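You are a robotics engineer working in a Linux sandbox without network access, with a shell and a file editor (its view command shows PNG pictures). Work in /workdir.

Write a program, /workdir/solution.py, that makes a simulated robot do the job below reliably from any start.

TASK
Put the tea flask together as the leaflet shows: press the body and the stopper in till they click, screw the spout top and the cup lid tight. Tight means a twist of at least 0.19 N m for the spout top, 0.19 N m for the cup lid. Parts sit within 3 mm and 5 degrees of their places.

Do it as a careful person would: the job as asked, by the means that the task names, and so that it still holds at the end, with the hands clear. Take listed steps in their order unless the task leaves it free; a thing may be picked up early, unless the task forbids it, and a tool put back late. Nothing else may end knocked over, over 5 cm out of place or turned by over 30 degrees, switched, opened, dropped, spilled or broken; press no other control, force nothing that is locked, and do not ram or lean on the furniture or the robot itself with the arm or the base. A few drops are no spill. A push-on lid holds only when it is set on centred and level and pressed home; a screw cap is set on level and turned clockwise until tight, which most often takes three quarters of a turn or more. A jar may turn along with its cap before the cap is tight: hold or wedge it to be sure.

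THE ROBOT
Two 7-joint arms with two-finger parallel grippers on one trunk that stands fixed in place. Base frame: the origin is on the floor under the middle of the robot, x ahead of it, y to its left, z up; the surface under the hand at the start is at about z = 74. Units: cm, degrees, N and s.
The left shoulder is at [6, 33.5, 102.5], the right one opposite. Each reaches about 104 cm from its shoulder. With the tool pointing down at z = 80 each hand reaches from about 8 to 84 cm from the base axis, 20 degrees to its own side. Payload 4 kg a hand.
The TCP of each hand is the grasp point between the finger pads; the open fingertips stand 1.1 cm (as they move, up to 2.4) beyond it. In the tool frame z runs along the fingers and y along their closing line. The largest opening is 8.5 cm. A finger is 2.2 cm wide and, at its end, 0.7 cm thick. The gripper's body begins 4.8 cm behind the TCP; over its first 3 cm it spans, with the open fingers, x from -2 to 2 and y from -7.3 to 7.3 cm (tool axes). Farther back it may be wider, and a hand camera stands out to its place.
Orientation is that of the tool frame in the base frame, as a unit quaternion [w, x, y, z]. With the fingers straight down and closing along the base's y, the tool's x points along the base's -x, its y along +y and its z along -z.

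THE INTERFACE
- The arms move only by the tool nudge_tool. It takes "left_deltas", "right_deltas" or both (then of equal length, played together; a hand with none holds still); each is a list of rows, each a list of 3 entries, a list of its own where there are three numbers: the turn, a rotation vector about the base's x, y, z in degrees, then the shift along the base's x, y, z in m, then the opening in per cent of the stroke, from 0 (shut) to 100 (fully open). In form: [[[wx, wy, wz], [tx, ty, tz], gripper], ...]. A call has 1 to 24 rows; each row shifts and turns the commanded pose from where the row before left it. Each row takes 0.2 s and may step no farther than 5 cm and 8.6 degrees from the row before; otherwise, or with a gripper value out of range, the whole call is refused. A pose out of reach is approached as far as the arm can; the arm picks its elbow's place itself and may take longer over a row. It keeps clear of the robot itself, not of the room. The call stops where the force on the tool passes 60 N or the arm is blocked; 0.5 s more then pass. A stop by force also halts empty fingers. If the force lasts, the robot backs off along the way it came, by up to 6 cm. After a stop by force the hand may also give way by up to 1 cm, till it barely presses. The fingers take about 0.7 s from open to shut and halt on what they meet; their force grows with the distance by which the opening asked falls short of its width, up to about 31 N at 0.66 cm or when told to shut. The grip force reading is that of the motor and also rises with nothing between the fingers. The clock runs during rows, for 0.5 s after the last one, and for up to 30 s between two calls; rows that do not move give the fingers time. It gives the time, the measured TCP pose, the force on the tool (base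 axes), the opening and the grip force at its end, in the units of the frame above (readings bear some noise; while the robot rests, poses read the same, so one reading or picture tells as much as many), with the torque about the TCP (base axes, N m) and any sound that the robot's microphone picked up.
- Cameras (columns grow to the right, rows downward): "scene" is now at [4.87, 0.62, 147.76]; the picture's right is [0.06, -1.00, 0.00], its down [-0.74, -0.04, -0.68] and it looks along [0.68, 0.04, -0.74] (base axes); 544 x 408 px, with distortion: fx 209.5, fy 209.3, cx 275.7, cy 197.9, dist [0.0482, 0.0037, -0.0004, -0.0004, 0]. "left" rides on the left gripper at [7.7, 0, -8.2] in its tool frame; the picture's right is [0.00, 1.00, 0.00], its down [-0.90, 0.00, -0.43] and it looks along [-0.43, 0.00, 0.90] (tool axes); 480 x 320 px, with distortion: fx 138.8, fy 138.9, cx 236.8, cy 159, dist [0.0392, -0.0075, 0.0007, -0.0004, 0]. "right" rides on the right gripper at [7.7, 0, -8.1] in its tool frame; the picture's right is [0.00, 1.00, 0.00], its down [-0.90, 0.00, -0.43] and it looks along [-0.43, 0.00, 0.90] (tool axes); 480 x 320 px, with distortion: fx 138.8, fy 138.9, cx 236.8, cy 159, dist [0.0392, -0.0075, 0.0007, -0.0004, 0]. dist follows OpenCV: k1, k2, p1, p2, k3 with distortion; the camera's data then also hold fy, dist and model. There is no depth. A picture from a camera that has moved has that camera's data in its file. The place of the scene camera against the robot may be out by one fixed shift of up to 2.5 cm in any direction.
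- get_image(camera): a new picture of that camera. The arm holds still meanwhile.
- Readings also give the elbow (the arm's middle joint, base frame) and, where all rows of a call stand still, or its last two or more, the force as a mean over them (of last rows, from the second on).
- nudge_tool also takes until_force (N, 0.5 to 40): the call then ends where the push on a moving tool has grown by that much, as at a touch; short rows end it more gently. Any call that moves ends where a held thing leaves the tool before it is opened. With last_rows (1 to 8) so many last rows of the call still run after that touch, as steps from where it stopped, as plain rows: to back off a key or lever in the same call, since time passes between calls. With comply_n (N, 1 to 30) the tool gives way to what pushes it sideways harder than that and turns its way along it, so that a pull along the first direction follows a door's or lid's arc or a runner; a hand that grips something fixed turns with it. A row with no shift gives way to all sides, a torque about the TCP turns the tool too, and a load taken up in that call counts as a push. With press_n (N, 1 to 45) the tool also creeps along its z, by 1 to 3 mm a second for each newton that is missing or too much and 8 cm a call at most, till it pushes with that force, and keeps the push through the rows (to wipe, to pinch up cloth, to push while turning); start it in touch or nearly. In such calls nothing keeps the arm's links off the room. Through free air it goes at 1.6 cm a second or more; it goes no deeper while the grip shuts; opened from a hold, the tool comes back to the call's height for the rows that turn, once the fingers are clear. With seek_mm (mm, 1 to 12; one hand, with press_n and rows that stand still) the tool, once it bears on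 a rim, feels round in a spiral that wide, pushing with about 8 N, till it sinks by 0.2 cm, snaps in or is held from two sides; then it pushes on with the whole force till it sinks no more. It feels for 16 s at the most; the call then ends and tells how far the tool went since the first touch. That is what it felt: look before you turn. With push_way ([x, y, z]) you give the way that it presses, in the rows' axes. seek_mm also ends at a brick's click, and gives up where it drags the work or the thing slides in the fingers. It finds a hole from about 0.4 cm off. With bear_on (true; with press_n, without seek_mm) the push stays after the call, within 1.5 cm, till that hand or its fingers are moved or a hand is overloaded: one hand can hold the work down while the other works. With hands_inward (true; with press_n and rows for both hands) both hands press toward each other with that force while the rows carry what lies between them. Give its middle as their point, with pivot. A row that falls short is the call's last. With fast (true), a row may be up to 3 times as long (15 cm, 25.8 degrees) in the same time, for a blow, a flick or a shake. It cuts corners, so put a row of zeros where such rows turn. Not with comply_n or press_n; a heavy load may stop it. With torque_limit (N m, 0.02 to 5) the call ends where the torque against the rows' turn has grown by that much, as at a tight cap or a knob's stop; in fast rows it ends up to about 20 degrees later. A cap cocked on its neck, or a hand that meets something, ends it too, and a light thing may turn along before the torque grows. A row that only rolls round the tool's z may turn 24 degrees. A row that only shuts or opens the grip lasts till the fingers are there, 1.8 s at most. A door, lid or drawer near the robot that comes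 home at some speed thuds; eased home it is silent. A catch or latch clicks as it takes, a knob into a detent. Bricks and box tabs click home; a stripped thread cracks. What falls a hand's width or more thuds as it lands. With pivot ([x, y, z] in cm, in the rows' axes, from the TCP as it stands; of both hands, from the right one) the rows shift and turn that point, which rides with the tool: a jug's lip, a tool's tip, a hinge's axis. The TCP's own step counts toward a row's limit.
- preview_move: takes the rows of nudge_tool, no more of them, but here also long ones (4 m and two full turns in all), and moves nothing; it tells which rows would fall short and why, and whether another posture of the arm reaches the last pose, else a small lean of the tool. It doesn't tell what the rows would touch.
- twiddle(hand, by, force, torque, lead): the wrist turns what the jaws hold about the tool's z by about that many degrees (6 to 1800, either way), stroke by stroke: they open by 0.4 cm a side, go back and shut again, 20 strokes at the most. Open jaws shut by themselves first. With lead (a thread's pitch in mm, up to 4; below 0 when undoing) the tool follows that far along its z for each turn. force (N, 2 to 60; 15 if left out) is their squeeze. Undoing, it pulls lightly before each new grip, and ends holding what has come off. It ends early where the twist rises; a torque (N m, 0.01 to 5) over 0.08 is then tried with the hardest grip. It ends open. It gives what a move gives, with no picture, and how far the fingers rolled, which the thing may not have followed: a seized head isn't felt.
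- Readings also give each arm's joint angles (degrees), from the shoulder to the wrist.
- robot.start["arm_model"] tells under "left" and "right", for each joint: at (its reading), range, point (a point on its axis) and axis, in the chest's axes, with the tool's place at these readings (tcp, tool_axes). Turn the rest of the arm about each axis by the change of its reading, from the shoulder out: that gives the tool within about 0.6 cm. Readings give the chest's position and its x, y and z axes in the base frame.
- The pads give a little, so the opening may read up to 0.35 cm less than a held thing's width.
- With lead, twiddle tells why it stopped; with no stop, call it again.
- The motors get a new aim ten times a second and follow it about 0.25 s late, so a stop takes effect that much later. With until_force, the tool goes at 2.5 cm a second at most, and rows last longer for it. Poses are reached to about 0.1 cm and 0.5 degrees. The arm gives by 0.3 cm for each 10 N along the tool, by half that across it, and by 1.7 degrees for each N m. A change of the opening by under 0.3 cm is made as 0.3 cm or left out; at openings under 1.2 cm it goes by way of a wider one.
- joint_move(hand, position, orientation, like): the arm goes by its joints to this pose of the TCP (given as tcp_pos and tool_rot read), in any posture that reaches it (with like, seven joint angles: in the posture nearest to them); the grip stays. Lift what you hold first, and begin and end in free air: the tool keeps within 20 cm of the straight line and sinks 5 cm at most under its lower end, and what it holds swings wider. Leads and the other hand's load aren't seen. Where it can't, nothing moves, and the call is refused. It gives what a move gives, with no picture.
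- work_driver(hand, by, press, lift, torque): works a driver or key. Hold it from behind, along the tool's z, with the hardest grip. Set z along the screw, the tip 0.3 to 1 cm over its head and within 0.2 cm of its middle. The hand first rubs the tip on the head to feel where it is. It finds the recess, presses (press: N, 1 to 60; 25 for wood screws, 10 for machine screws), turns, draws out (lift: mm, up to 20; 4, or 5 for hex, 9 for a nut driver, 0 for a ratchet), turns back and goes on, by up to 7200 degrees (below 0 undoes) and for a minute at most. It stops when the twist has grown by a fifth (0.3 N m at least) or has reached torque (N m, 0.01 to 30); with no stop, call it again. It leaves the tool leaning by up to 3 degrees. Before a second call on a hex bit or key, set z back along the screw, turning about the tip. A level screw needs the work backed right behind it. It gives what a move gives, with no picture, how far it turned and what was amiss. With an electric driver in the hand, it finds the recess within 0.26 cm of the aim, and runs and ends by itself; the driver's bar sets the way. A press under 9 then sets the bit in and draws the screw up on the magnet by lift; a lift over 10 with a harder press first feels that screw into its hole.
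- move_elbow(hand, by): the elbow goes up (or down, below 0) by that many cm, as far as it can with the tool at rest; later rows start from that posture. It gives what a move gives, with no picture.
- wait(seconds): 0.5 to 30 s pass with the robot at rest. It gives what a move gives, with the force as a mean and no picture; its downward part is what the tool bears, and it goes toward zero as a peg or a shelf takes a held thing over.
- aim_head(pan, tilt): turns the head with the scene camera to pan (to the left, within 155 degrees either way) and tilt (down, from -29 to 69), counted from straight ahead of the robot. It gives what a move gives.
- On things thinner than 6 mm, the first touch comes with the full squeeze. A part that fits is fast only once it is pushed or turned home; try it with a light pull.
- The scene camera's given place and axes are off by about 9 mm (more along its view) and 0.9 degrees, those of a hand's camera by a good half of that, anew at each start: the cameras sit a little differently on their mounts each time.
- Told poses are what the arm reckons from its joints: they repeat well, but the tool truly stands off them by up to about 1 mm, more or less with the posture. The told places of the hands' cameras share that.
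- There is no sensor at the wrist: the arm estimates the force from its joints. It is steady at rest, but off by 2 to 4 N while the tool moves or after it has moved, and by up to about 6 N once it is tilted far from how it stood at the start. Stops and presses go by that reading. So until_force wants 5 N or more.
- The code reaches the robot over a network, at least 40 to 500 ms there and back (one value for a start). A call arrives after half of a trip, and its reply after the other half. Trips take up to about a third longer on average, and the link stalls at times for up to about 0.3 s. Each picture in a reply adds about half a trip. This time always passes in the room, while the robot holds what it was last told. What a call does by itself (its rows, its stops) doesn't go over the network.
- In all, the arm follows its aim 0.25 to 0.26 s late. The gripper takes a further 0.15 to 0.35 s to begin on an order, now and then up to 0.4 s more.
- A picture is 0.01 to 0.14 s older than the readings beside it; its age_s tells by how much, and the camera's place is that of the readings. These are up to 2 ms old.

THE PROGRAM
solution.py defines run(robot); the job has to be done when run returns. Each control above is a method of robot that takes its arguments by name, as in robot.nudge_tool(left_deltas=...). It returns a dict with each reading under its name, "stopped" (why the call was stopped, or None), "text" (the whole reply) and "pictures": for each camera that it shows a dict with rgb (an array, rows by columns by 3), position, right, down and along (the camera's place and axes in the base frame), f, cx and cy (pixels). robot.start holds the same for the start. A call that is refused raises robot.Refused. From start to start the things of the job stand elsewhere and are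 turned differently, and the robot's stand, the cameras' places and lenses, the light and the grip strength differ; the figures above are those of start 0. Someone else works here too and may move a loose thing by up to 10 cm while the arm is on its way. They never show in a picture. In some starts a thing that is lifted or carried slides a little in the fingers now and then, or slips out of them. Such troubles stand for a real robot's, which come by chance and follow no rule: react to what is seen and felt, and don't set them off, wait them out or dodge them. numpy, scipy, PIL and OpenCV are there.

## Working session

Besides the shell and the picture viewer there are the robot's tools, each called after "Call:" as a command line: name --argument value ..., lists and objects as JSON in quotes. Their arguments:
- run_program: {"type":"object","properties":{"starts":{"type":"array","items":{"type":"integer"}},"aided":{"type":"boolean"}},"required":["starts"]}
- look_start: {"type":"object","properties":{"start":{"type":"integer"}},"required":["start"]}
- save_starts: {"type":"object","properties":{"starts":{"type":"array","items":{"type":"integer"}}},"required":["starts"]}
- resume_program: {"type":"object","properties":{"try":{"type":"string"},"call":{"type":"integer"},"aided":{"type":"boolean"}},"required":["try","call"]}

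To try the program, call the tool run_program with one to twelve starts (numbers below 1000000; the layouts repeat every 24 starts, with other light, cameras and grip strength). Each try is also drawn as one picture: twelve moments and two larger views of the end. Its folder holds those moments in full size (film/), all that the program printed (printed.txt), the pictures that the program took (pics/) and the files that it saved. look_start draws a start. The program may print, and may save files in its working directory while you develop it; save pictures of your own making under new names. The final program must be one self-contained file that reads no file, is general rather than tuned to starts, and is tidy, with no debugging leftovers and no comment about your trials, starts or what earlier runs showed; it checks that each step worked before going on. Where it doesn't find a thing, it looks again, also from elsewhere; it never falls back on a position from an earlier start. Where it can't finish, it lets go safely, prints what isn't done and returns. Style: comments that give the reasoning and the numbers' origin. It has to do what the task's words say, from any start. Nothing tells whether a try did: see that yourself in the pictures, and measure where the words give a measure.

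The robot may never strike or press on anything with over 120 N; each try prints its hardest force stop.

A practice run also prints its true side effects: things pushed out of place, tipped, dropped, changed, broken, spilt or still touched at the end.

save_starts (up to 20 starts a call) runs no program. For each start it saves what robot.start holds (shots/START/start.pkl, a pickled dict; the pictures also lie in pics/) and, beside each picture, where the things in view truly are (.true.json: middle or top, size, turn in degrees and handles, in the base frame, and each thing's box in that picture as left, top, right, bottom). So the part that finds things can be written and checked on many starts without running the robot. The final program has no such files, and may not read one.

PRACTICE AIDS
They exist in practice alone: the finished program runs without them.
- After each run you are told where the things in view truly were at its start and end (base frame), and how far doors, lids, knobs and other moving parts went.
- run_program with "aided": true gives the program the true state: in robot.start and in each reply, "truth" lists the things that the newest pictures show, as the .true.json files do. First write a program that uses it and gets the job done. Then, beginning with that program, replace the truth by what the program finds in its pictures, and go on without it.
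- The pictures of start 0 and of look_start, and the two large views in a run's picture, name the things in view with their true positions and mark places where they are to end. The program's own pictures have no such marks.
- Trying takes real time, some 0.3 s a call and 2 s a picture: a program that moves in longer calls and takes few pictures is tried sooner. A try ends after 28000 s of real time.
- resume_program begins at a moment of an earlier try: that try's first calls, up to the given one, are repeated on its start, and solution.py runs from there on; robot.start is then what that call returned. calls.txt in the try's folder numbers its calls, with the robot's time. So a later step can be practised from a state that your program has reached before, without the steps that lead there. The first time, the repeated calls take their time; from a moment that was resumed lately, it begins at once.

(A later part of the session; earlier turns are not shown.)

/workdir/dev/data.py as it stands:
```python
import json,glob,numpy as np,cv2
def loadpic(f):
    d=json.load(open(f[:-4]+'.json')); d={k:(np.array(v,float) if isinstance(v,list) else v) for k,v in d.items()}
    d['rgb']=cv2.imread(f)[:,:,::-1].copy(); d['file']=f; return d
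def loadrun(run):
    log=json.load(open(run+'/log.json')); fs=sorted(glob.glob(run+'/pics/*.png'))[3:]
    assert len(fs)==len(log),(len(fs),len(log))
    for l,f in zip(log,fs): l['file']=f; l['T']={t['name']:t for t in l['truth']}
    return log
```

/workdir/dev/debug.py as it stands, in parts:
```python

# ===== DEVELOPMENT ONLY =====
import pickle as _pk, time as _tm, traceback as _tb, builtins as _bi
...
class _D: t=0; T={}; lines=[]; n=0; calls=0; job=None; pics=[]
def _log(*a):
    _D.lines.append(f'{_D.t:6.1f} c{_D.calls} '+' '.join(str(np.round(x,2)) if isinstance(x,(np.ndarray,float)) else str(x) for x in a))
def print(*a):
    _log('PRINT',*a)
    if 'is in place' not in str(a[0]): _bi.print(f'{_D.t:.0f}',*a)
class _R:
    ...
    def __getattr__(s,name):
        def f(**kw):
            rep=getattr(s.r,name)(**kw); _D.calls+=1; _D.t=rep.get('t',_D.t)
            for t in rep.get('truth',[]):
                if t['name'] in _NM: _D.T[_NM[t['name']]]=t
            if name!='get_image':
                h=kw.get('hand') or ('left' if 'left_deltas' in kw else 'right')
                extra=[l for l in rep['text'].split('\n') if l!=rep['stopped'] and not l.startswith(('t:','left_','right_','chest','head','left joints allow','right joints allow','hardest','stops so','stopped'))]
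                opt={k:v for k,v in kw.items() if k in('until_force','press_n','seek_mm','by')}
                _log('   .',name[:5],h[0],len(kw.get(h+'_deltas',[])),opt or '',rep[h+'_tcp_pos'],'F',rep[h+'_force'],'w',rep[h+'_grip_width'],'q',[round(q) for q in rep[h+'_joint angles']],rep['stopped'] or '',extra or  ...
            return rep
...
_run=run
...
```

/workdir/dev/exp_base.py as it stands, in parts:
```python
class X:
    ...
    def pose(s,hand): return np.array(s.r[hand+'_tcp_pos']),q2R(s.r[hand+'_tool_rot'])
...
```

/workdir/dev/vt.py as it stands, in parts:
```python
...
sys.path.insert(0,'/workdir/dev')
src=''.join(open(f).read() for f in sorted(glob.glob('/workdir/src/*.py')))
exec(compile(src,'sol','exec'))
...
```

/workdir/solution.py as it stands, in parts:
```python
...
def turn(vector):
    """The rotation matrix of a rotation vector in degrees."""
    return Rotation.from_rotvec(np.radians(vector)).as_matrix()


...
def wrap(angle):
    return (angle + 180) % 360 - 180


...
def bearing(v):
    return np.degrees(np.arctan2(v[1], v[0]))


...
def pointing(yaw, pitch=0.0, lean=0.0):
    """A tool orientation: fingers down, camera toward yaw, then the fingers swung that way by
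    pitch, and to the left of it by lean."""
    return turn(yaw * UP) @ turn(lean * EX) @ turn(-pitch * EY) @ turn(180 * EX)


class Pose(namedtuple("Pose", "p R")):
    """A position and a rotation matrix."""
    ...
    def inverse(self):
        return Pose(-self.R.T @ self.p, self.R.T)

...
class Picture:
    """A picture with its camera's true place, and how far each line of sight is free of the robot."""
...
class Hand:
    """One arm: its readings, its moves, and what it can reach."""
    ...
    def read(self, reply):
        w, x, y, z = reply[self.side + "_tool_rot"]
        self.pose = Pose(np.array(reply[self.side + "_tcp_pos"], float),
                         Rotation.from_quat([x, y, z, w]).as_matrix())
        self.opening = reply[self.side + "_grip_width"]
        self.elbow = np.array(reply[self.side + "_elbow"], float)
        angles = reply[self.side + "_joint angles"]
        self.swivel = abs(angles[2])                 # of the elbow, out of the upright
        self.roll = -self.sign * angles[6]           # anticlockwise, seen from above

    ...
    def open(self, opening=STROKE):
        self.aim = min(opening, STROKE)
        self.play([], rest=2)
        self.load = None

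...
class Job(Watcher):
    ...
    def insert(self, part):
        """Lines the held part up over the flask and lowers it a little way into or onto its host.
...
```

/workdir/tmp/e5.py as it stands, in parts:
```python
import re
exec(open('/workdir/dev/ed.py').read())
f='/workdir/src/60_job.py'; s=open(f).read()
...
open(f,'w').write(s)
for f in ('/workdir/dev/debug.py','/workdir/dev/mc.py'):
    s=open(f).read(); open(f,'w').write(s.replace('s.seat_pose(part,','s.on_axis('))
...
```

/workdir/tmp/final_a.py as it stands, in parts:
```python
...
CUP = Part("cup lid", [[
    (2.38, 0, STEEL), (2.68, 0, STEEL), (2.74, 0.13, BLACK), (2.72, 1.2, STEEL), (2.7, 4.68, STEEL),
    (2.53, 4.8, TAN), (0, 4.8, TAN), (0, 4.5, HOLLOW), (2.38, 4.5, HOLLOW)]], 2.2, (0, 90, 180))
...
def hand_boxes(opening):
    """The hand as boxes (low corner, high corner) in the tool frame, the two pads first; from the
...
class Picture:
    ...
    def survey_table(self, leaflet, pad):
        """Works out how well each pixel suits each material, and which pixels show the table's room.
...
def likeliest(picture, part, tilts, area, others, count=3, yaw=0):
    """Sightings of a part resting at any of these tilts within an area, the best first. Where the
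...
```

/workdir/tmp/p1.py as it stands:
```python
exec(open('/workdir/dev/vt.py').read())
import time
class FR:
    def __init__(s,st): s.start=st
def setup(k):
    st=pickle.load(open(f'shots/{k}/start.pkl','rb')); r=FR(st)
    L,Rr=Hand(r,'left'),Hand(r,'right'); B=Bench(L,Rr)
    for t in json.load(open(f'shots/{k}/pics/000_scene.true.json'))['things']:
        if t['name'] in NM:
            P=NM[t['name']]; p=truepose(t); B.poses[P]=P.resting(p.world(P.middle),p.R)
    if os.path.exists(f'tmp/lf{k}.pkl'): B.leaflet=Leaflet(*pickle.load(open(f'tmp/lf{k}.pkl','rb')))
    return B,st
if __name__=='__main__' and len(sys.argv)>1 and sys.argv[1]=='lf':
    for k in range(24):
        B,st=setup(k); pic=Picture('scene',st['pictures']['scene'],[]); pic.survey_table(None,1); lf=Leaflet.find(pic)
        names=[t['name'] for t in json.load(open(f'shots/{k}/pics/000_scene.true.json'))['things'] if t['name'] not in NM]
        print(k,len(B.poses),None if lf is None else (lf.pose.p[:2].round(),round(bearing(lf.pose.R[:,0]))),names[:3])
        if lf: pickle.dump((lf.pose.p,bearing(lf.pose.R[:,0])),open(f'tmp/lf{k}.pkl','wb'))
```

View /workdir/tmp/a.png

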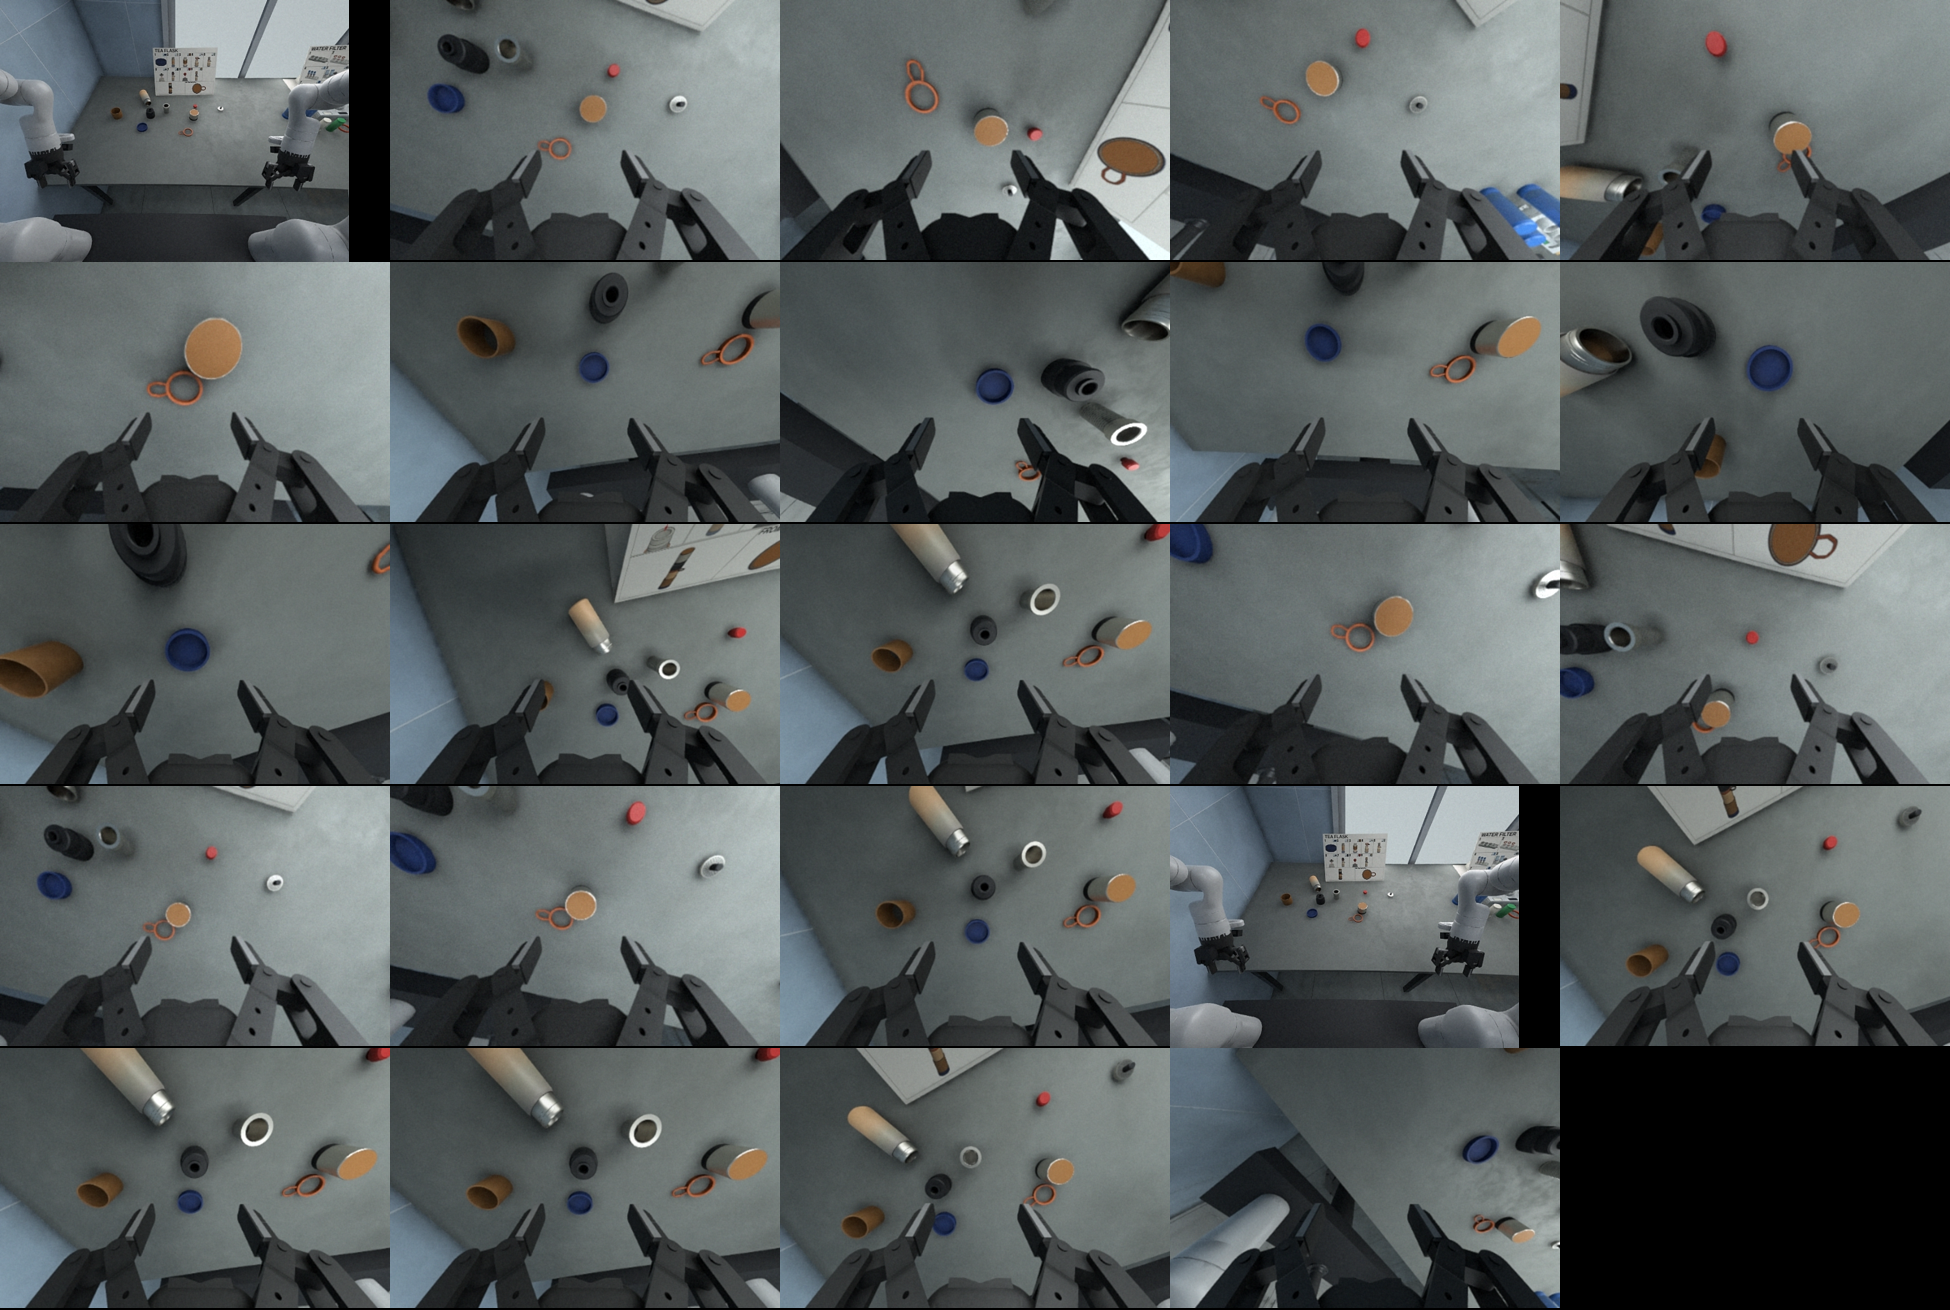

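```bash
cd /workdir; cat runs/026_start1008/pics/011_right.json; ls dev; cat dev/mc.py | head -90; cat dev/kin.py
```

```text
{"position": [69.25, -10.19, 101.49], "right": [0.3437, -0.9391, 0.0029], "down": [-0.9235, -0.3374, 0.1824], "along": [-0.1703, -0.0654, -0.9832], "f": 138.8, "cx": 236.8, "cy": 159.0, "fy": 138.9, "dist": [0.0392, -0.0075, 0.0007, -0.0004, 0], "model": "radial", "age_s": 0.115}brief.py
build.sh
cam.py
data.py
debug.py
ed.py
exp3.py
exp4.py
exp5.py
exp6.py
exp7.py
exp8.py
exp9.py
exp_base.py
kin.py
lp.py
mc.py
mc.sh
mcv.py
mont.py
vt.py
"""Planner stress test on a stand-in robot: mc.py first last step mode   (mode 0 plain, 1 mover, 2 mover+drops)"""
__name__='x'
exec(open('/workdir/tmp/p1.py').read())
import builtins,traceback
class W: pass
def play(s,way,step=4.0,rest=1,**o):
    for p in way:
        if len(way)>3 and s.strain(p)==np.inf and np.linalg.norm(p.p-s.home.p)>14: W.bad.append((s.side[0],*p.p.round(),*np.round(s.angles(p))))
        s.pose=p
    y=s.angles(Pose(*s.pose))[0]-s.azimuth(s.pose.p); s.roll=y
    if s.load and s.aim==0 and len(way)>3 and W.mode>=2 and W.rng.random()<0.07:
        P=s.load.part; at=way[W.rng.integers(len(way))]; s.pose=at
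        for _ in range(200):
            tilt=P.tilts[W.rng.integers(len(P.tilts))]; q=P.resting(at.p+W.rng.normal(0,5,3),leaning(W.rng.uniform(0,360),tilt))
            if free(P,q,0.6): break
        W.true[P]=q; s.opening=0; W.ev.append(f'DROP {P.name[-4:]} {q.world(P.middle)[:2].round()} t{tilt} y{bearing(q.R[:,0]):.0f}')
        raise Mishap('slipped')
    return {'stopped':'snap' if o.get('until_force')==PRESS else None}
def free(P,q,gap):
    B=W.job.bench; rows=[[-50,150,200,150,100,200],[25,-155,200,-155,100,100]]
    for o,p in W.true.items():
        if o is not P: rows+=o.footprints(p)
    if B.flask in B.poses and B.flask is not BOOT: rows+=B.flask.footprints(B.poses[B.flask])
    if B.station: rows+=B.work_zone(False)[:1]
    h=q.world(P.hull); h[:,2]=TABLE
    return B.gaps(h,np.array(rows))[0].min()>gap and h[:,0].min()>30 and h[:,0].max()<100
def close(s,w): s.aim=0; s.opening=w; return True
def opn(s,o=STROKE): s.aim=s.opening=min(o,STROKE); s.load=None
def swing(s,g,p): s.pose=g; s.swivel=0; s.roll=0
def feel(s,depth,step,force):
    if force==PRESS: s.clicked=True; return 0
    s.pose=s.pose.shifted(-depth*UP); return 0
Hand.play,Hand.close,Hand.open,Hand.swing,Hand.feel_down=play,close,opn,swing,feel
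Hand.twist=lambda s,by,t:'rose to the torque'
def fit_edges(pic,part,pose,*a,**k): return Fit(pose,1,1,None)
def likeness(*a,**k): return 1
class Sim(Job):
    def take(s,c): return None
    def survey(s):
        for h in (s.left,s.right): h.swing(h.home,None)
        for P,q in W.true.items(): s.record(P,q,0.2)
        s.surveyed=True
    def look(s,hand,target=None):
        q=W.true[target]
        if flat(q.p-s.bench.poses[target].p)>3: s.lose(target,s.bench.poses[target].p); return False
        s.bench.poses[target]=q; return True
    def search(s,part):
        if part not in W.true: s.perched=s.on_axis(JOINTS[part].seat); del s.lost[part]; return
        s.visit(W.true[part].world(part.middle),10+part.height/2); s.record(part,W.true[part],0.3)
    def pick(s,part,g):
        W.picks+=1
        if W.mode>=1 and W.picks==W.when:
            q0=W.true[part]
            for _ in range(200):
                q=part.resting(q0.world(part.middle)+W.rng.uniform(4,10)*heading(W.rng.uniform(0,360)),leaning(W.rng.uniform(-30,30))@q0.R)
                if free(part,q,1.5): W.true[part]=q; W.ev.append(f'MOVE {part.name[-4:]} {q.world(part.middle)[:2].round()}'); break
        W.ev.append(f'{part.name[-4:]}{g.hand.side[0].upper()}{g.hand.angles(g.tool)[1]:.0f}'+(f'${g.cost:.1f}' if g.cost>2 else '')); W.cost=max(W.cost,g.cost)
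        super().pick(part,g); del W.true[part]
    def set_down(s,hand,tool,pose):
        P=hand.load.part
        W.ev[-1]+=f'>{pose.p[0]:.0f},{pose.p[1]:.0f}'+(f't{pose.tilt:.0f}' if pose.tilt>5 else '')
        s.travel(hand,tool.shifted(1.8*UP))
        tilt=min(P.tilts,key=lambda t:abs(t-pose.tilt)) if pose.tilt>60 else 0
        W.true[P]=P.resting(pose.world(P.middle)+W.rng.normal(0,0.15,3),leaning(bearing(pose.R[:,2 if 20<tilt<160 else 0])+W.rng.normal(0,2),tilt))
        m=W.mode; W.mode=0
        try: super().set_down(hand,tool,pose)
        finally: W.mode=m
    def sight_flask(s,part): pass
    def sight_load(s): return True
    def add(s,part):
        W.true.pop(part,None); super().add(part)
def print(*a):
    if 'in place' not in str(a[0]) and 'slipped' not in str(a[0]) and "isn't where" not in str(a[0]): W.ev.append('!'+str(a[0]))
def trial(n,mode):
    k=n%24; B,st=setup(k); W.rng=np.random.default_rng(n); W.mode=mode; W.ev=[]; W.bad=[]; W.picks=0; W.cost=0; W.when=W.rng.integers(1,14)
    r=FR(st); r.Refused=KeyError; job=W.job=Sim(r); lf=B.leaflet or Leaflet([88,0],0); t0=time.process_time()
    job.bench.leaflet=Leaflet(lf.pose.p+W.rng.uniform(-1,1,3)*[1,2,0],bearing(lf.pose.R[:,0])+W.rng.choice([-3,0,0,3]))
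    W.true={P:P.resting(q.world(P.middle)+W.rng.normal(0,0.1,3),leaning(W.rng.normal(0,1.5))@q.R) for P,q in B.poses.items()}
    try: job.work(); res='ok'
    except GiveUp as e: res='FAIL '+str(e)
    except Exception: res='FAIL '+traceback.format_exc()[-400:]
    ev=[e for i,e in enumerate(W.ev) if e not in W.ev[max(0,i-2):i]]
    return res,f'{n} ({k}) {res} cpu{time.process_time()-t0:.0f} picks{W.picks} max{W.cost:.1f} bad{len(W.bad)}{W.bad[:1] if W.bad else ""} | '+' '.join(ev)
if len(sys.argv)>4:
    a,b,c,mode=map(int,sys.argv[1:5])
    for n in range(a,b,c): builtins.print(trial(n,mode)[1].replace('np.float64',''),flush=True)
import numpy as np
from scipy.spatial.transform import Rotation as Ro
def q2R(q): return Ro.from_quat([q[1],q[2],q[3],q[0]]).as_matrix()
def R2q(R):
    x,y,z,w=Ro.from_matrix(R).as_quat(); return [float(w),float(x),float(y),float(z)]
def frame(z,x):
    z=np.array(z,float); z/=np.linalg.norm(z); x=np.array(x,float); x-=z*(x@z); x/=np.linalg.norm(x)
    return np.column_stack([x,np.cross(z,x),z])
def rot(a,t):
    K=np.array([[0,-a[2],a[1]],[a[2],0,-a[0]],[-a[1],a[0],0]]); return np.eye(3)+np.sin(t)*K+(1-np.cos(t))*K@K
class Arm:
    def __init__(s,start,hand):
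        m=start['arm_model'][hand]; C=np.array(start['chest axes']).T; c=np.array(start['chest position'])
        s.at=np.array(m['at']); s.rng=np.array(m['range']); s.pt=np.array(m['point'])@C.T+c
        s.ax=np.array(m['axis'])@C.T; s.ax/=np.linalg.norm(s.ax,axis=1)[:,None]
        s.tcp=C@np.array(m['tcp'])+c; s.R=C@np.array(m['tool_axes']).T
    def fk(s,q):
        R=np.eye(3); t=np.zeros(3); P=[];A=[]
        for i in range(7):
            P.append(R@s.pt[i]+t); A.append(R@s.ax[i])
            Ri=rot(s.ax[i],np.radians(q[i]-s.at[i])); t=t+R@(s.pt[i]-Ri@s.pt[i]); R=R@Ri
        return R@s.tcp+t,R@s.R,np.array(P),np.array(A)
    def ik(s,p,R,q,it=100):
        q=np.array(q,float)
        for k in range(it):
            pp,RR,P,A=s.fk(q)
            e=np.r_[p-pp,30*Ro.from_matrix(R@RR.T).as_rotvec()]
            J=np.vstack([np.cross(A,pp-P).T,30*A.T])
            Ji=J.T@np.linalg.inv(J@J.T+4*np.eye(6))
            mid=s.rng.mean(1); half=(s.rng[:,1]-s.rng[:,0])/2
            u=(q-mid)/half
            n=-0.3*u**5*(k<it-10)
            dq=Ji@e+(np.eye(7)-np.linalg.pinv(J)@J)@n
            dq*=min(1,0.3/np.abs(dq).max())
            q=np.clip(q+np.degrees(dq),s.rng[:,0],s.rng[:,1])
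        return q,np.linalg.norm(e)
```

```bash
cd /workdir; cat > dev/replay.py <<'EOF'
"""replay.py run npics : feeds a run's recorded pictures to the code in src (or, with 'old', the run's own solution.py)"""
import sys,glob,pickle,numpy as np,json
sys.path.insert(0,'/workdir/dev')
from data import loadpic
run_dir,npics=sys.argv[1],int(sys.argv[2])
src=open(run_dir+'/solution.py').read().split('# ===== DEVELOPMENT ONLY')[0] if 'old' in sys.argv else ''.join(open(f).read() for f in sorted(glob.glob('/workdir/src/*.py')))
exec(compile(src+open('/workdir/dev/debug.py').read(),'sol','exec'))
CAM=Pose(np.array([7.7,0,-8.15]),np.column_stack([[0,1,0],[-.9028,0,-.43],[-.43,0,.9028]]))
class Stop(BaseException): pass
class FR:
    Refused=KeyError
    def __init__(s):
        s.start=pickle.load(open(sorted(glob.glob('/workdir/shots/*/start.pkl'))[0],'rb')); s.fs=sorted(glob.glob(run_dir+'/pics/*.png'))[3:]
        s.P={h:Pose(np.array([50.,20*g,98]),pointing(0)) for h,g in (('left',1),('right',-1))}; s.w=dict(left=8.5,right=8.5); s.n=0
    def rep(s):
        d=dict(text='',stopped=None,t=0)
        for h,P in s.P.items():
            x,y,z,w=Rotation.from_matrix(P.R).as_quat(); g=1 if h=='left' else -1
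            d.update({h+'_tcp_pos':P.p.round(2).tolist(),h+'_tool_rot':[w,x,y,z],h+'_grip_width':s.w[h],h+'_elbow':[(P.p[0]+6)/2,(P.p[1]+g*33.5)/2,140],h+'_force':[0,0,0],h+'_joint angles':[0,0,0,0,0,0,-g*wrap(bearing(P.R[:,1])+90-bearing(P.p-[6,33.5*g,0]))]})
        return d
    def joint_move(s,hand,position,orientation,like):
        w,x,y,z=orientation; s.P[hand]=Pose(np.array(position),Rotation.from_quat([x,y,z,w]).as_matrix()); return s.rep()
    def aim_head(s,**k): return s.rep()
    def nudge_tool(s,**k):
        for h in s.P:
            for r,t,g in k.get(h+'_deltas',[]):
                s.P[h]=Pose(s.P[h].p+100*np.array(t),turn(np.array(r,float))@s.P[h].R); s.w[h]=g*8.5/100 if g else W.get('w',0)
        return s.rep()
    def get_image(s,camera):
        f=s.fs[s.n]; s.n+=1
        if s.n>npics: raise Stop()
        if camera not in f.split('/')[-1]: _log('WRONG CAMERA',f); raise Stop()
        shot=loadpic(f)
        if camera!='scene':
            t=Picture(camera,shot,[]).told@CAM.inverse()
            if np.linalg.norm(t.p-s.P[camera].p)>0.5: _log('   off',t.p,s.P[camera].p)
        d=s.rep(); d['pictures']={camera:shot}; return d
W={}
_c=Hand.close
def close(s,w): W['w']=w; return _c(s,w)
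Hand.close=close
try: _run(_R(FR()))
except Stop: pass
_bi.print('\n'.join(l for l in _D.lines if 'moves' in sys.argv or '   . ' not in l))
EOF
python3 dev/replay.py runs/026_start1008 24 old | cut -c1-170 | tail -90
```

```text
   0.0 c6   pic 1 scene call 6
   0.0 c6   record boot [60.35 20.76 74.  ] 0 5.0 
   0.0 c6   record stopper [ 77.56 -11.77  74.  ] 0 5.0 
   0.0 c6   record cork sleeve [70.11 37.71 74.  ] 0 5.0 
   0.0 c6   record spout top [70.54 16.88 74.  ] 0 5.0 
   0.0 c6   record carry ring [57.04 -6.22 74.  ] 0 5.0 
   0.0 c6   record cup lid [ 69.06 -10.33  74.  ] 0 5.0 
   0.0 c6   record body [90.41 24.18 76.6 ] 90 5.0 
   0.0 c6   record tea basket [73.87  6.95 74.  ] 0 5.0 
   0.0 c6   record strainer lid [ 76.56 -28.6   74.  ] 0 5.0 
   0.0 c8   pic 2 right call 8
   0.0 c8     locate cup lid 0.60 D28 
   0.0 c8     locate stopper 0.82 D29 
   0.0 c8     locate carry ring 0.68 D30 
   0.0 c8     locate tea basket 0.48 D36 
   0.0 c8   record tea basket [70.71 13.11 74.  ] 0 0.61 
   0.0 c10   pic 3 right call 10
   0.0 c10     locate cup lid 0.62 D22 
   0.0 c10     locate carry ring 0.74 D23 
   0.0 c10     locate stopper 0.76 D26 
   0.0 c12   pic 4 right call 12
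   0.0 c12     locate cup lid 0.59 D27 
   0.0 c12     locate stopper 0.82 D27 
   0.0 c12     locate strainer lid 0.59 D29 
   0.0 c12     locate carry ring 0.75 D32 
   0.0 c14   pic 5 right call 14
   0.0 c14     locate cup lid none
   0.0 c14   LOSE cup lid [ 69.85 -12.37  76.4 ] None
   0.0 c14     locate stopper 0.78 D20 
   0.0 c16   pic 6 right call 16
   0.0 c16     locate carry ring 0.69 D17 
   0.0 c16 CAL {'left': (0, [0.0, 0.0, 0.0, 0.0, 0.0, 0.0]), 'right': (9, [0.16, 0.13, -0.44, 0.2, 0.11, 0.12]), 'scene': (0, [0.0, 0.0, 0.0, 0.0, 0.0, 0.0])}
   0.0 c19   pic 7 left call 19
   0.0 c19     locate spout top none
   0.0 c19     locate tea basket 0.49 D25 
   0.0 c19   record tea basket [69.85 15.54 74.  ] 0 0.35 
   0.0 c19     locate boot 0.63 D26 
   0.0 c19     locate cork sleeve 0.63 D30 
   0.0 c21   pic 8 left call 21
   0.0 c21     locate boot 0.76 D21 
   0.0 c21     locate tea basket 0.54 D22 
   0.0 c21   record tea basket [68.86 17.33 74.  ] 0 0.3 
   0.0 c23   pic 9 left call 23
   0.0 c23     locate boot 0.77 D25 
   0.0 c23     locate carry ring 0.79 D32 
   0.0 c25   pic 10 left call 25
   0.0 c25     locate tea basket 0.46 D18 
   0.0 c25   record tea basket [69.66 14.71 74.  ] 0 0.15 
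   0.0 c25     locate boot 0.73 D18 
   0.0 c27   pic 11 left call 27
   0.0 c27     locate boot 0.84 D17 
   0.0 c27     locate cork sleeve 0.63 D27 
   0.0 c27 CAL {'left': (8, [-0.41, -0.35, -0.02, -0.18, 0.03, 0.06]), 'right': (9, [0.16, 0.13, -0.44, 0.2, 0.11, 0.12]), 'scene': (0, [0.0, 0.0, 0.0, 0.0, 0.0, 0.0])}
   0.0 c29   pic 12 left call 29
   0.0 c29     locate body 0.74 D28 
   0.0 c29     locate spout top none
   0.0 c31   pic 13 left call 31
   0.0 c31     locate spout top none
   0.0 c31   LOSE spout top [70.54 16.88 76.8 ] None
   0.0 c31     locate tea basket 0.53 D26 
   0.0 c31   record tea basket [72.35 14.94 74.  ] 0 0.38 
   0.0 c31     locate boot 0.69 D31 
   0.0 c31     locate cork sleeve 0.66 D33 
   0.0 c34   pic 14 right call 34
   0.0 c34     locate carry ring 0.70 D22 
   0.0 c36   pic 15 right call 36
   0.0 c36     locate stopper 0.88 D24 
   0.0 c36     locate strainer lid 0.59 D29 
   0.0 c36 CAL {'left': (9, [-0.52, -0.37, -0.1, -0.28, 0.38, 0.01]), 'right': (11, [0.15, 0.13, -0.48, 0.18, 0.13, 0.16]), 'scene': (5, [1.79, -0.63, 0.06, -0.03, 0.23, 
   0.0 c36 SEARCH cup lid [ 69.85 -12.37  76.4 ] None
   0.0 c38   pic 16 right call 38
   0.0 c40   pic 17 right call 40
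   0.0 c40   record cup lid [ 63.75 -11.12  74.  ] 0 0.3 
   0.0 c40 SEARCH spout top [70.54 16.88 76.8 ] None
   0.0 c43   pic 18 left call 43
   0.0 c45   pic 19 scene call 45
   0.0 c45 SEARCH spout top [75.78  5.06 76.8 ] None
   0.0 c47   pic 20 left call 47
   0.0 c49   pic 21 left call 49
   0.0 c51   pic 22 left call 51
   0.0 c51 SEARCH spout top [74.75  3.87 76.75] None
   0.0 c53   pic 23 left call 53
   0.0 c53 SEARCH spout top [38. 32. 74.] None
   0.0 c55   pic 24 left call 55
```

```bash
cd /workdir; python3 dev/replay.py runs/026_start1012 40 old moves | cut -c1-190 | tail -48; sed -n 60,100p runs/026_start1012/calls.txt | tr '\n' ';'
```

```text
60 165.7 s nudge_tool;61 167.2 s nudge_tool;62 170.4 s nudge_tool;63 173.3 s nudge_tool;64 175.0 s nudge_tool;65 176.8 s nudge_tool;66 178.3 s nudge_tool;67 178.4 s get_image;68 182.4 s nudge_tool;69 182.5 s get_image;70 184.2 s nudge_tool;71 187.5 s nudge_tool;72 189.7 s nudge_tool;73 191.2 s nudge_tool;74 193.6 s nudge_tool;75 196.5 s nudge_tool;76 197.9 s nudge_tool;77 199.8 s nudge_tool;78 201.3 s nudge_tool;79 201.4 s get_image;80 205.0 s nudge_tool;81 205.1 s get_image;82 206.8 s nudge_tool;83 210.1 s nudge_tool;84 211.8 s nudge_tool;85 213.2 s nudge_tool;86 218.0 s nudge_tool;87 220.9 s nudge_tool;88 222.3 s nudge_tool;89 224.2 s nudge_tool;90 226.0 s nudge_tool;91 226.2 s get_image;92 230.1 s nudge_tool;93 230.2 s get_image;94 232.0 s nudge_tool;95 235.2 s nudge_tool;96 237.2 s nudge_tool;97 238.7 s nudge_tool;98 242.2 s nudge_tool;99 244.6 s nudge_tool;100 246.7 s nudge_tool;Traceback (most recent call last):
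  File "/workdir/dev/replay.py", line 42, in <module>
    try: _run(_R(FR()))
         ~~~~^^^^^^^^^^
  File "sol", line 1857, in run
  File "sol", line 1838, in work
  File "sol", line 1823, in step
  File "sol", line 1529, in set_out
  File "sol", line 1900, in g
  File "sol", line 1506, in set_down
  File "sol", line 1316, in look
  File "sol", line 1900, in g
  File "sol", line 1218, in take
  File "sol", line 1878, in f
  File "/workdir/dev/replay.py", line 30, in get_image
    f=s.fs[s.n]; s.n+=1
      ~~~~^^^^^
IndexError: list index out of range
```

View /workdir/runs/026_start1012/film.png

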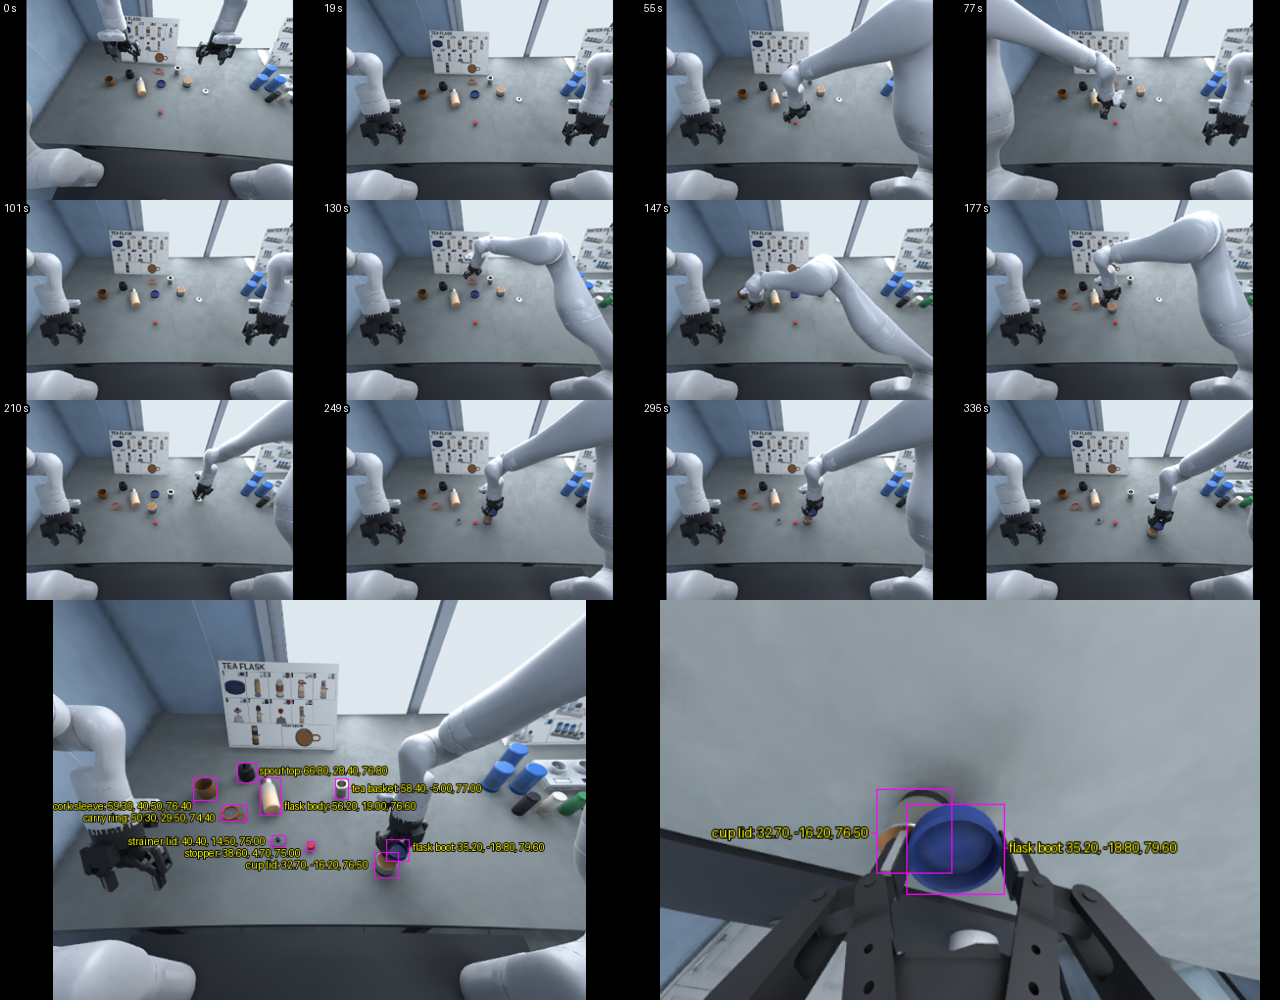

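```bash
cd /workdir; python3 dev/replay.py runs/026_start1012 26 old | cut -c1-150 | tail -42; python3 -c "
from PIL import Image
import glob
fs=sorted(glob.glob('runs/026_start1012/pics/*.png'))[-6:]
im=Image.new('RGB',(3*480,2*320))
for i,f in enumerate(fs):
    a=Image.open(f).convert('RGB'); im.paste(a,((i%3)*480,(i//3)*320))
im.save('tmp/a.png')
"
```

```text
Traceback (most recent call last):
  File "/workdir/dev/replay.py", line 42, in <module>
    try: _run(_R(FR()))
         ~~~~^^^^^^^^^^
  File "sol", line 1857, in run
  File "sol", line 1838, in work
  File "sol", line 1823, in step
  File "sol", line 1529, in set_out
  File "sol", line 1900, in g
  File "sol", line 1506, in set_down
  File "sol", line 1316, in look
  File "sol", line 1900, in g
  File "sol", line 1218, in take
  File "sol", line 1878, in f
  File "/workdir/dev/replay.py", line 30, in get_image
    f=s.fs[s.n]; s.n+=1
      ~~~~^^^^^
IndexError: list index out of range
```

View /workdir/tmp/a.png

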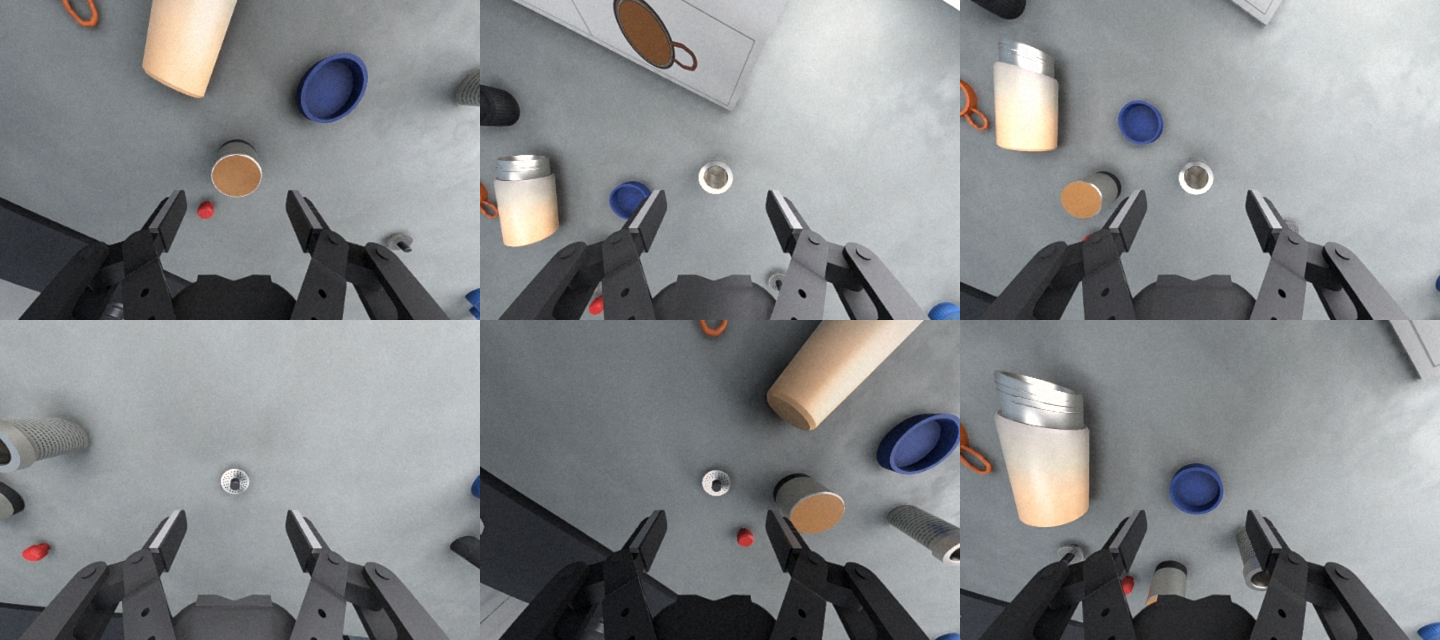

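```bash
cd /workdir; sed -i 's/f=s.fs\[s.n\]; s.n+=1/s.n+=1\n        if s.n>len(s.fs): raise Stop()\n        f=s.fs[s.n-1]/' dev/replay.py; python3 dev/replay.py runs/026_start1012 26 old | cut -c1-150 | tail -32; cat > tmp/q1.py <<'EOF'
exec(open('/workdir/dev/vt.py').read())
fs=sorted(glob.glob('runs/026_start1012/pics/*.png'))[-3:]
for f in fs:
    pic=Picture('right',loadpic(f),[]); pic.robot_boxes=[(pic.told@CAM.inverse(),hand_boxes(8.5)[:-4])]; pic.survey_table(None,0.3)
    for s in likeliest(pic,CUP,[0],((35,60),(-15,15)),[])[:2]: print(f,s.score,s.fit.pose.p,s.fit.share)
EOF
python3 tmp/q1.py; python3 - <<'EOF'
import re
L=open('/workdir/runs/026_start1012/calls.txt').read().split('\n')
print(' '.join(l.split()[1] for l in L[92:] if l))
EOF
```

```text
   0.0 c57     locate boot 0.85 D25 
   0.0 c61 SET [48.  7. 74.] 0 [44. -0. -0.]
   0.0 c64   record cup lid [48.  7. 74.] 0 2.0 
   0.0 c67   pic 21 right call 67
   0.0 c67     locate cup lid 0.78 D19 
   0.0 c67     locate boot 0.73 D20 
   0.0 c67     locate stopper 0.84 D24 
   0.0 c67 PICK tea basket right [71.13 -5.33 81.75] [23. 15. -0.] 0.4
   0.0 c69   pic 22 right call 69
   0.0 c69     locate tea basket 0.59 D23 
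   0.0 c73 SET [58.5 -5.  74. ] 0 [28. 15. -0.]
   0.0 c76   record tea basket [58.5 -5.  74. ] 0 2.0 
   0.0 c79   pic 23 right call 79
   0.0 c79     locate tea basket 0.65 D23 
   0.0 c79     locate boot 0.82 D24 
   0.0 c79     locate cup lid 0.61 D29 
   0.0 c79     locate body 0.58 D31 
   0.0 c79 PICK strainer lid right [ 56.08 -24.26  77.55] [10. -0. -0.] 0.0
   0.0 c81   pic 24 right call 81
   0.0 c81     locate strainer lid 0.75 D19 
   0.0 c85 SET [40.5 14.5 74. ] 0 [54.  0. -0.]
   0.0 c88   record strainer lid [40.5 14.5 74. ] 0 2.0 
   0.0 c91   pic 25 right call 91
   0.0 c91     locate strainer lid 0.82 D19 
   0.0 c91     locate cup lid 0.62 D22 
   0.0 c91     locate stopper 0.77 D24 
   0.0 c91 PICK boot right [60.66  5.64 76.15] [36.  0. -0.] 0.0
   0.0 c93   pic 26 right call 93
   0.0 c93     locate boot 0.84 D17 
   0.0 c93     locate body 0.60 D22 
   0.0 c97 SET [43. -5. 74.] 0 [38.  0. -0.]
   0.0 c100   record boot [43. -5. 74.] 0 2.0 
runs/026_start1012/pics/102_right.png 0.23019716672181464 [55.31258339 -1.04292478 73.99999995] 0.5983900811493423
runs/026_start1012/pics/102_right.png 0.22489862526234036 [57.81263363 -2.22510504 74.        ] 0.6015676939193033
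runs/026_start1012/pics/114_right.png 0.6226885747150992 [47.84215864  6.67252983 74.00000075] 0.7040519292941487
runs/026_start1012/pics/114_right.png 0.2900866720326715 [59.80307885 -6.27769975 73.99999998] 0.7511179907794944
runs/026_start1012/pics/116_right.png 0.21767310644529875 [55.62332624 -4.22426495 74.        ] 0.6406482840250477
runs/026_start1012/pics/116_right.png 0.14479713334676939 [56.61987361 -5.1717135  73.99999999] 0.41717964727839585
230.2 232.0 235.2 237.2 238.7 242.2 244.6 246.7 249.2 251.2 253.7 255.8 258.3 260.4 262.8 264.9 267.4 269.5 271.9 274.0 276.5 278.6 281.0 283.1 285.6 287.7 290.1 292.2 294.9 296.9 299.4 301.5 304.0 306.0 308.5 310.6 313.1 315.2 317.6 319.7 322.2 324.3 326.8 328.9 331.3 333.4 335.8
```

Call:
save_starts --starts '[2000,2001,2002,2003,2004,2005,2006,2007,2008,2009,2010,2011,2012,2013,2014,2015,2016,2017,2018,2019]'

```text
shots/2000: start.pkl, pics/000_scene.true.json, pics/000_right.true.json, pics/000_left.true.json
shots/2001: start.pkl, pics/000_scene.true.json, pics/000_right.true.json, pics/000_left.true.json
shots/2002: start.pkl, pics/000_scene.true.json, pics/000_right.true.json, pics/000_left.true.json
shots/2003: start.pkl, pics/000_scene.true.json, pics/000_right.true.json, pics/000_left.true.json
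shots/2004: start.pkl, pics/000_scene.true.json, pics/000_right.true.json, pics/000_left.true.json
shots/2005: start.pkl, pics/000_scene.true.json, pics/000_right.true.json, pics/000_left.true.json
shots/2006: start.pkl, pics/000_scene.true.json, pics/000_right.true.json, pics/000_left.true.json
shots/2007: start.pkl, pics/000_scene.true.json, pics/000_right.true.json, pics/000_left.true.json
shots/2008: start.pkl, pics/000_scene.true.json, pics/000_right.true.json, pics/000_left.true.json
shots/2009: start.pkl, pics/000_scene.true.json, pics/000_right.true.json, pics/000_left.true.json
shots/2010: start.pkl, pics/000_scene.true.json, pics/000_right.true.json, pics/000_left.true.json
shots/2011: start.pkl, pics/000_scene.true.json, pics/000_right.true.json, pics/000_left.true.json
shots/2012: start.pkl, pics/000_scene.true.json, pics/000_right.true.json, pics/000_left.true.json
shots/2013: start.pkl, pics/000_scene.true.json, pics/000_right.true.json, pics/000_left.true.json
shots/2014: start.pkl, pics/000_scene.true.json, pics/000_right.true.json, pics/000_left.true.json
shots/2015: start.pkl, pics/000_scene.true.json, pics/000_right.true.json, pics/000_left.true.json
shots/2016: start.pkl, pics/000_scene.true.json, pics/000_right.true.json, pics/000_left.true.json
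shots/2017: start.pkl, pics/000_scene.true.json, pics/000_right.true.json, pics/000_left.true.json
shots/2018: start.pkl, pics/000_scene.true.json, pics/000_right.true.json, pics/000_left.true.json
shots/2019: start.pkl, pics/000_scene.true.json, pics/000_right.true.json, pics/000_left.true.json
```

Call:
save_starts --starts '[2020,2021,2022,2023,2024,2025,2026,2027,2028,2029,2030,2031,2032,2033,2034,2035,2036,2037,2038,2039]'

```text
shots/2020: start.pkl, pics/000_scene.true.json, pics/000_right.true.json, pics/000_left.true.json
shots/2021: start.pkl, pics/000_scene.true.json, pics/000_right.true.json, pics/000_left.true.json
shots/2022: start.pkl, pics/000_scene.true.json, pics/000_right.true.json, pics/000_left.true.json
shots/2023: start.pkl, pics/000_scene.true.json, pics/000_right.true.json, pics/000_left.true.json
shots/2024: start.pkl, pics/000_scene.true.json, pics/000_right.true.json, pics/000_left.true.json
shots/2025: start.pkl, pics/000_scene.true.json, pics/000_right.true.json, pics/000_left.true.json
shots/2026: start.pkl, pics/000_scene.true.json, pics/000_right.true.json, pics/000_left.true.json
shots/2027: start.pkl, pics/000_scene.true.json, pics/000_right.true.json, pics/000_left.true.json
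shots/2028: start.pkl, pics/000_scene.true.json, pics/000_right.true.json, pics/000_left.true.json
shots/2029: start.pkl, pics/000_scene.true.json, pics/000_right.true.json, pics/000_left.true.json
shots/2030: start.pkl, pics/000_scene.true.json, pics/000_right.true.json, pics/000_left.true.json
shots/2031: start.pkl, pics/000_scene.true.json, pics/000_right.true.json, pics/000_left.true.json
shots/2032: start.pkl, pics/000_scene.true.json, pics/000_right.true.json, pics/000_left.true.json
shots/2033: start.pkl, pics/000_scene.true.json, pics/000_right.true.json, pics/000_left.true.json
shots/2034: start.pkl, pics/000_scene.true.json, pics/000_right.true.json, pics/000_left.true.json
shots/2035: start.pkl, pics/000_scene.true.json, pics/000_right.true.json, pics/000_left.true.json
shots/2036: start.pkl, pics/000_scene.true.json, pics/000_right.true.json, pics/000_left.true.json
shots/2037: start.pkl, pics/000_scene.true.json, pics/000_right.true.json, pics/000_left.true.json
shots/2038: start.pkl, pics/000_scene.true.json, pics/000_right.true.json, pics/000_left.true.json
shots/2039: start.pkl, pics/000_scene.true.json, pics/000_right.true.json, pics/000_left.true.json
```

Call:
save_starts --starts '[2040,2041,2042,2043,2044,2045,2046,2047,2048,2049,2050,2051,2052,2053,2054,2055,2056,2057,2058,2059]'

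```text
shots/2040: start.pkl, pics/000_scene.true.json, pics/000_right.true.json, pics/000_left.true.json
shots/2041: start.pkl, pics/000_scene.true.json, pics/000_right.true.json, pics/000_left.true.json
shots/2042: start.pkl, pics/000_scene.true.json, pics/000_right.true.json, pics/000_left.true.json
shots/2043: start.pkl, pics/000_scene.true.json, pics/000_right.true.json, pics/000_left.true.json
shots/2044: start.pkl, pics/000_scene.true.json, pics/000_right.true.json, pics/000_left.true.json
shots/2045: start.pkl, pics/000_scene.true.json, pics/000_right.true.json, pics/000_left.true.json
shots/2046: start.pkl, pics/000_scene.true.json, pics/000_right.true.json, pics/000_left.true.json
shots/2047: start.pkl, pics/000_scene.true.json, pics/000_right.true.json, pics/000_left.true.json
shots/2048: start.pkl, pics/000_scene.true.json, pics/000_right.true.json, pics/000_left.true.json
shots/2049: start.pkl, pics/000_scene.true.json, pics/000_right.true.json, pics/000_left.true.json
shots/2050: start.pkl, pics/000_scene.true.json, pics/000_right.true.json, pics/000_left.true.json
shots/2051: start.pkl, pics/000_scene.true.json, pics/000_right.true.json, pics/000_left.true.json
shots/2052: start.pkl, pics/000_scene.true.json, pics/000_right.true.json, pics/000_left.true.json
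shots/2053: start.pkl, pics/000_scene.true.json, pics/000_right.true.json, pics/000_left.true.json
shots/2054: start.pkl, pics/000_scene.true.json, pics/000_right.true.json, pics/000_left.true.json
shots/2055: start.pkl, pics/000_scene.true.json, pics/000_right.true.json, pics/000_left.true.json
shots/2056: start.pkl, pics/000_scene.true.json, pics/000_right.true.json, pics/000_left.true.json
shots/2057: start.pkl, pics/000_scene.true.json, pics/000_right.true.json, pics/000_left.true.json
shots/2058: start.pkl, pics/000_scene.true.json, pics/000_right.true.json, pics/000_left.true.json
shots/2059: start.pkl, pics/000_scene.true.json, pics/000_right.true.json, pics/000_left.true.json
```

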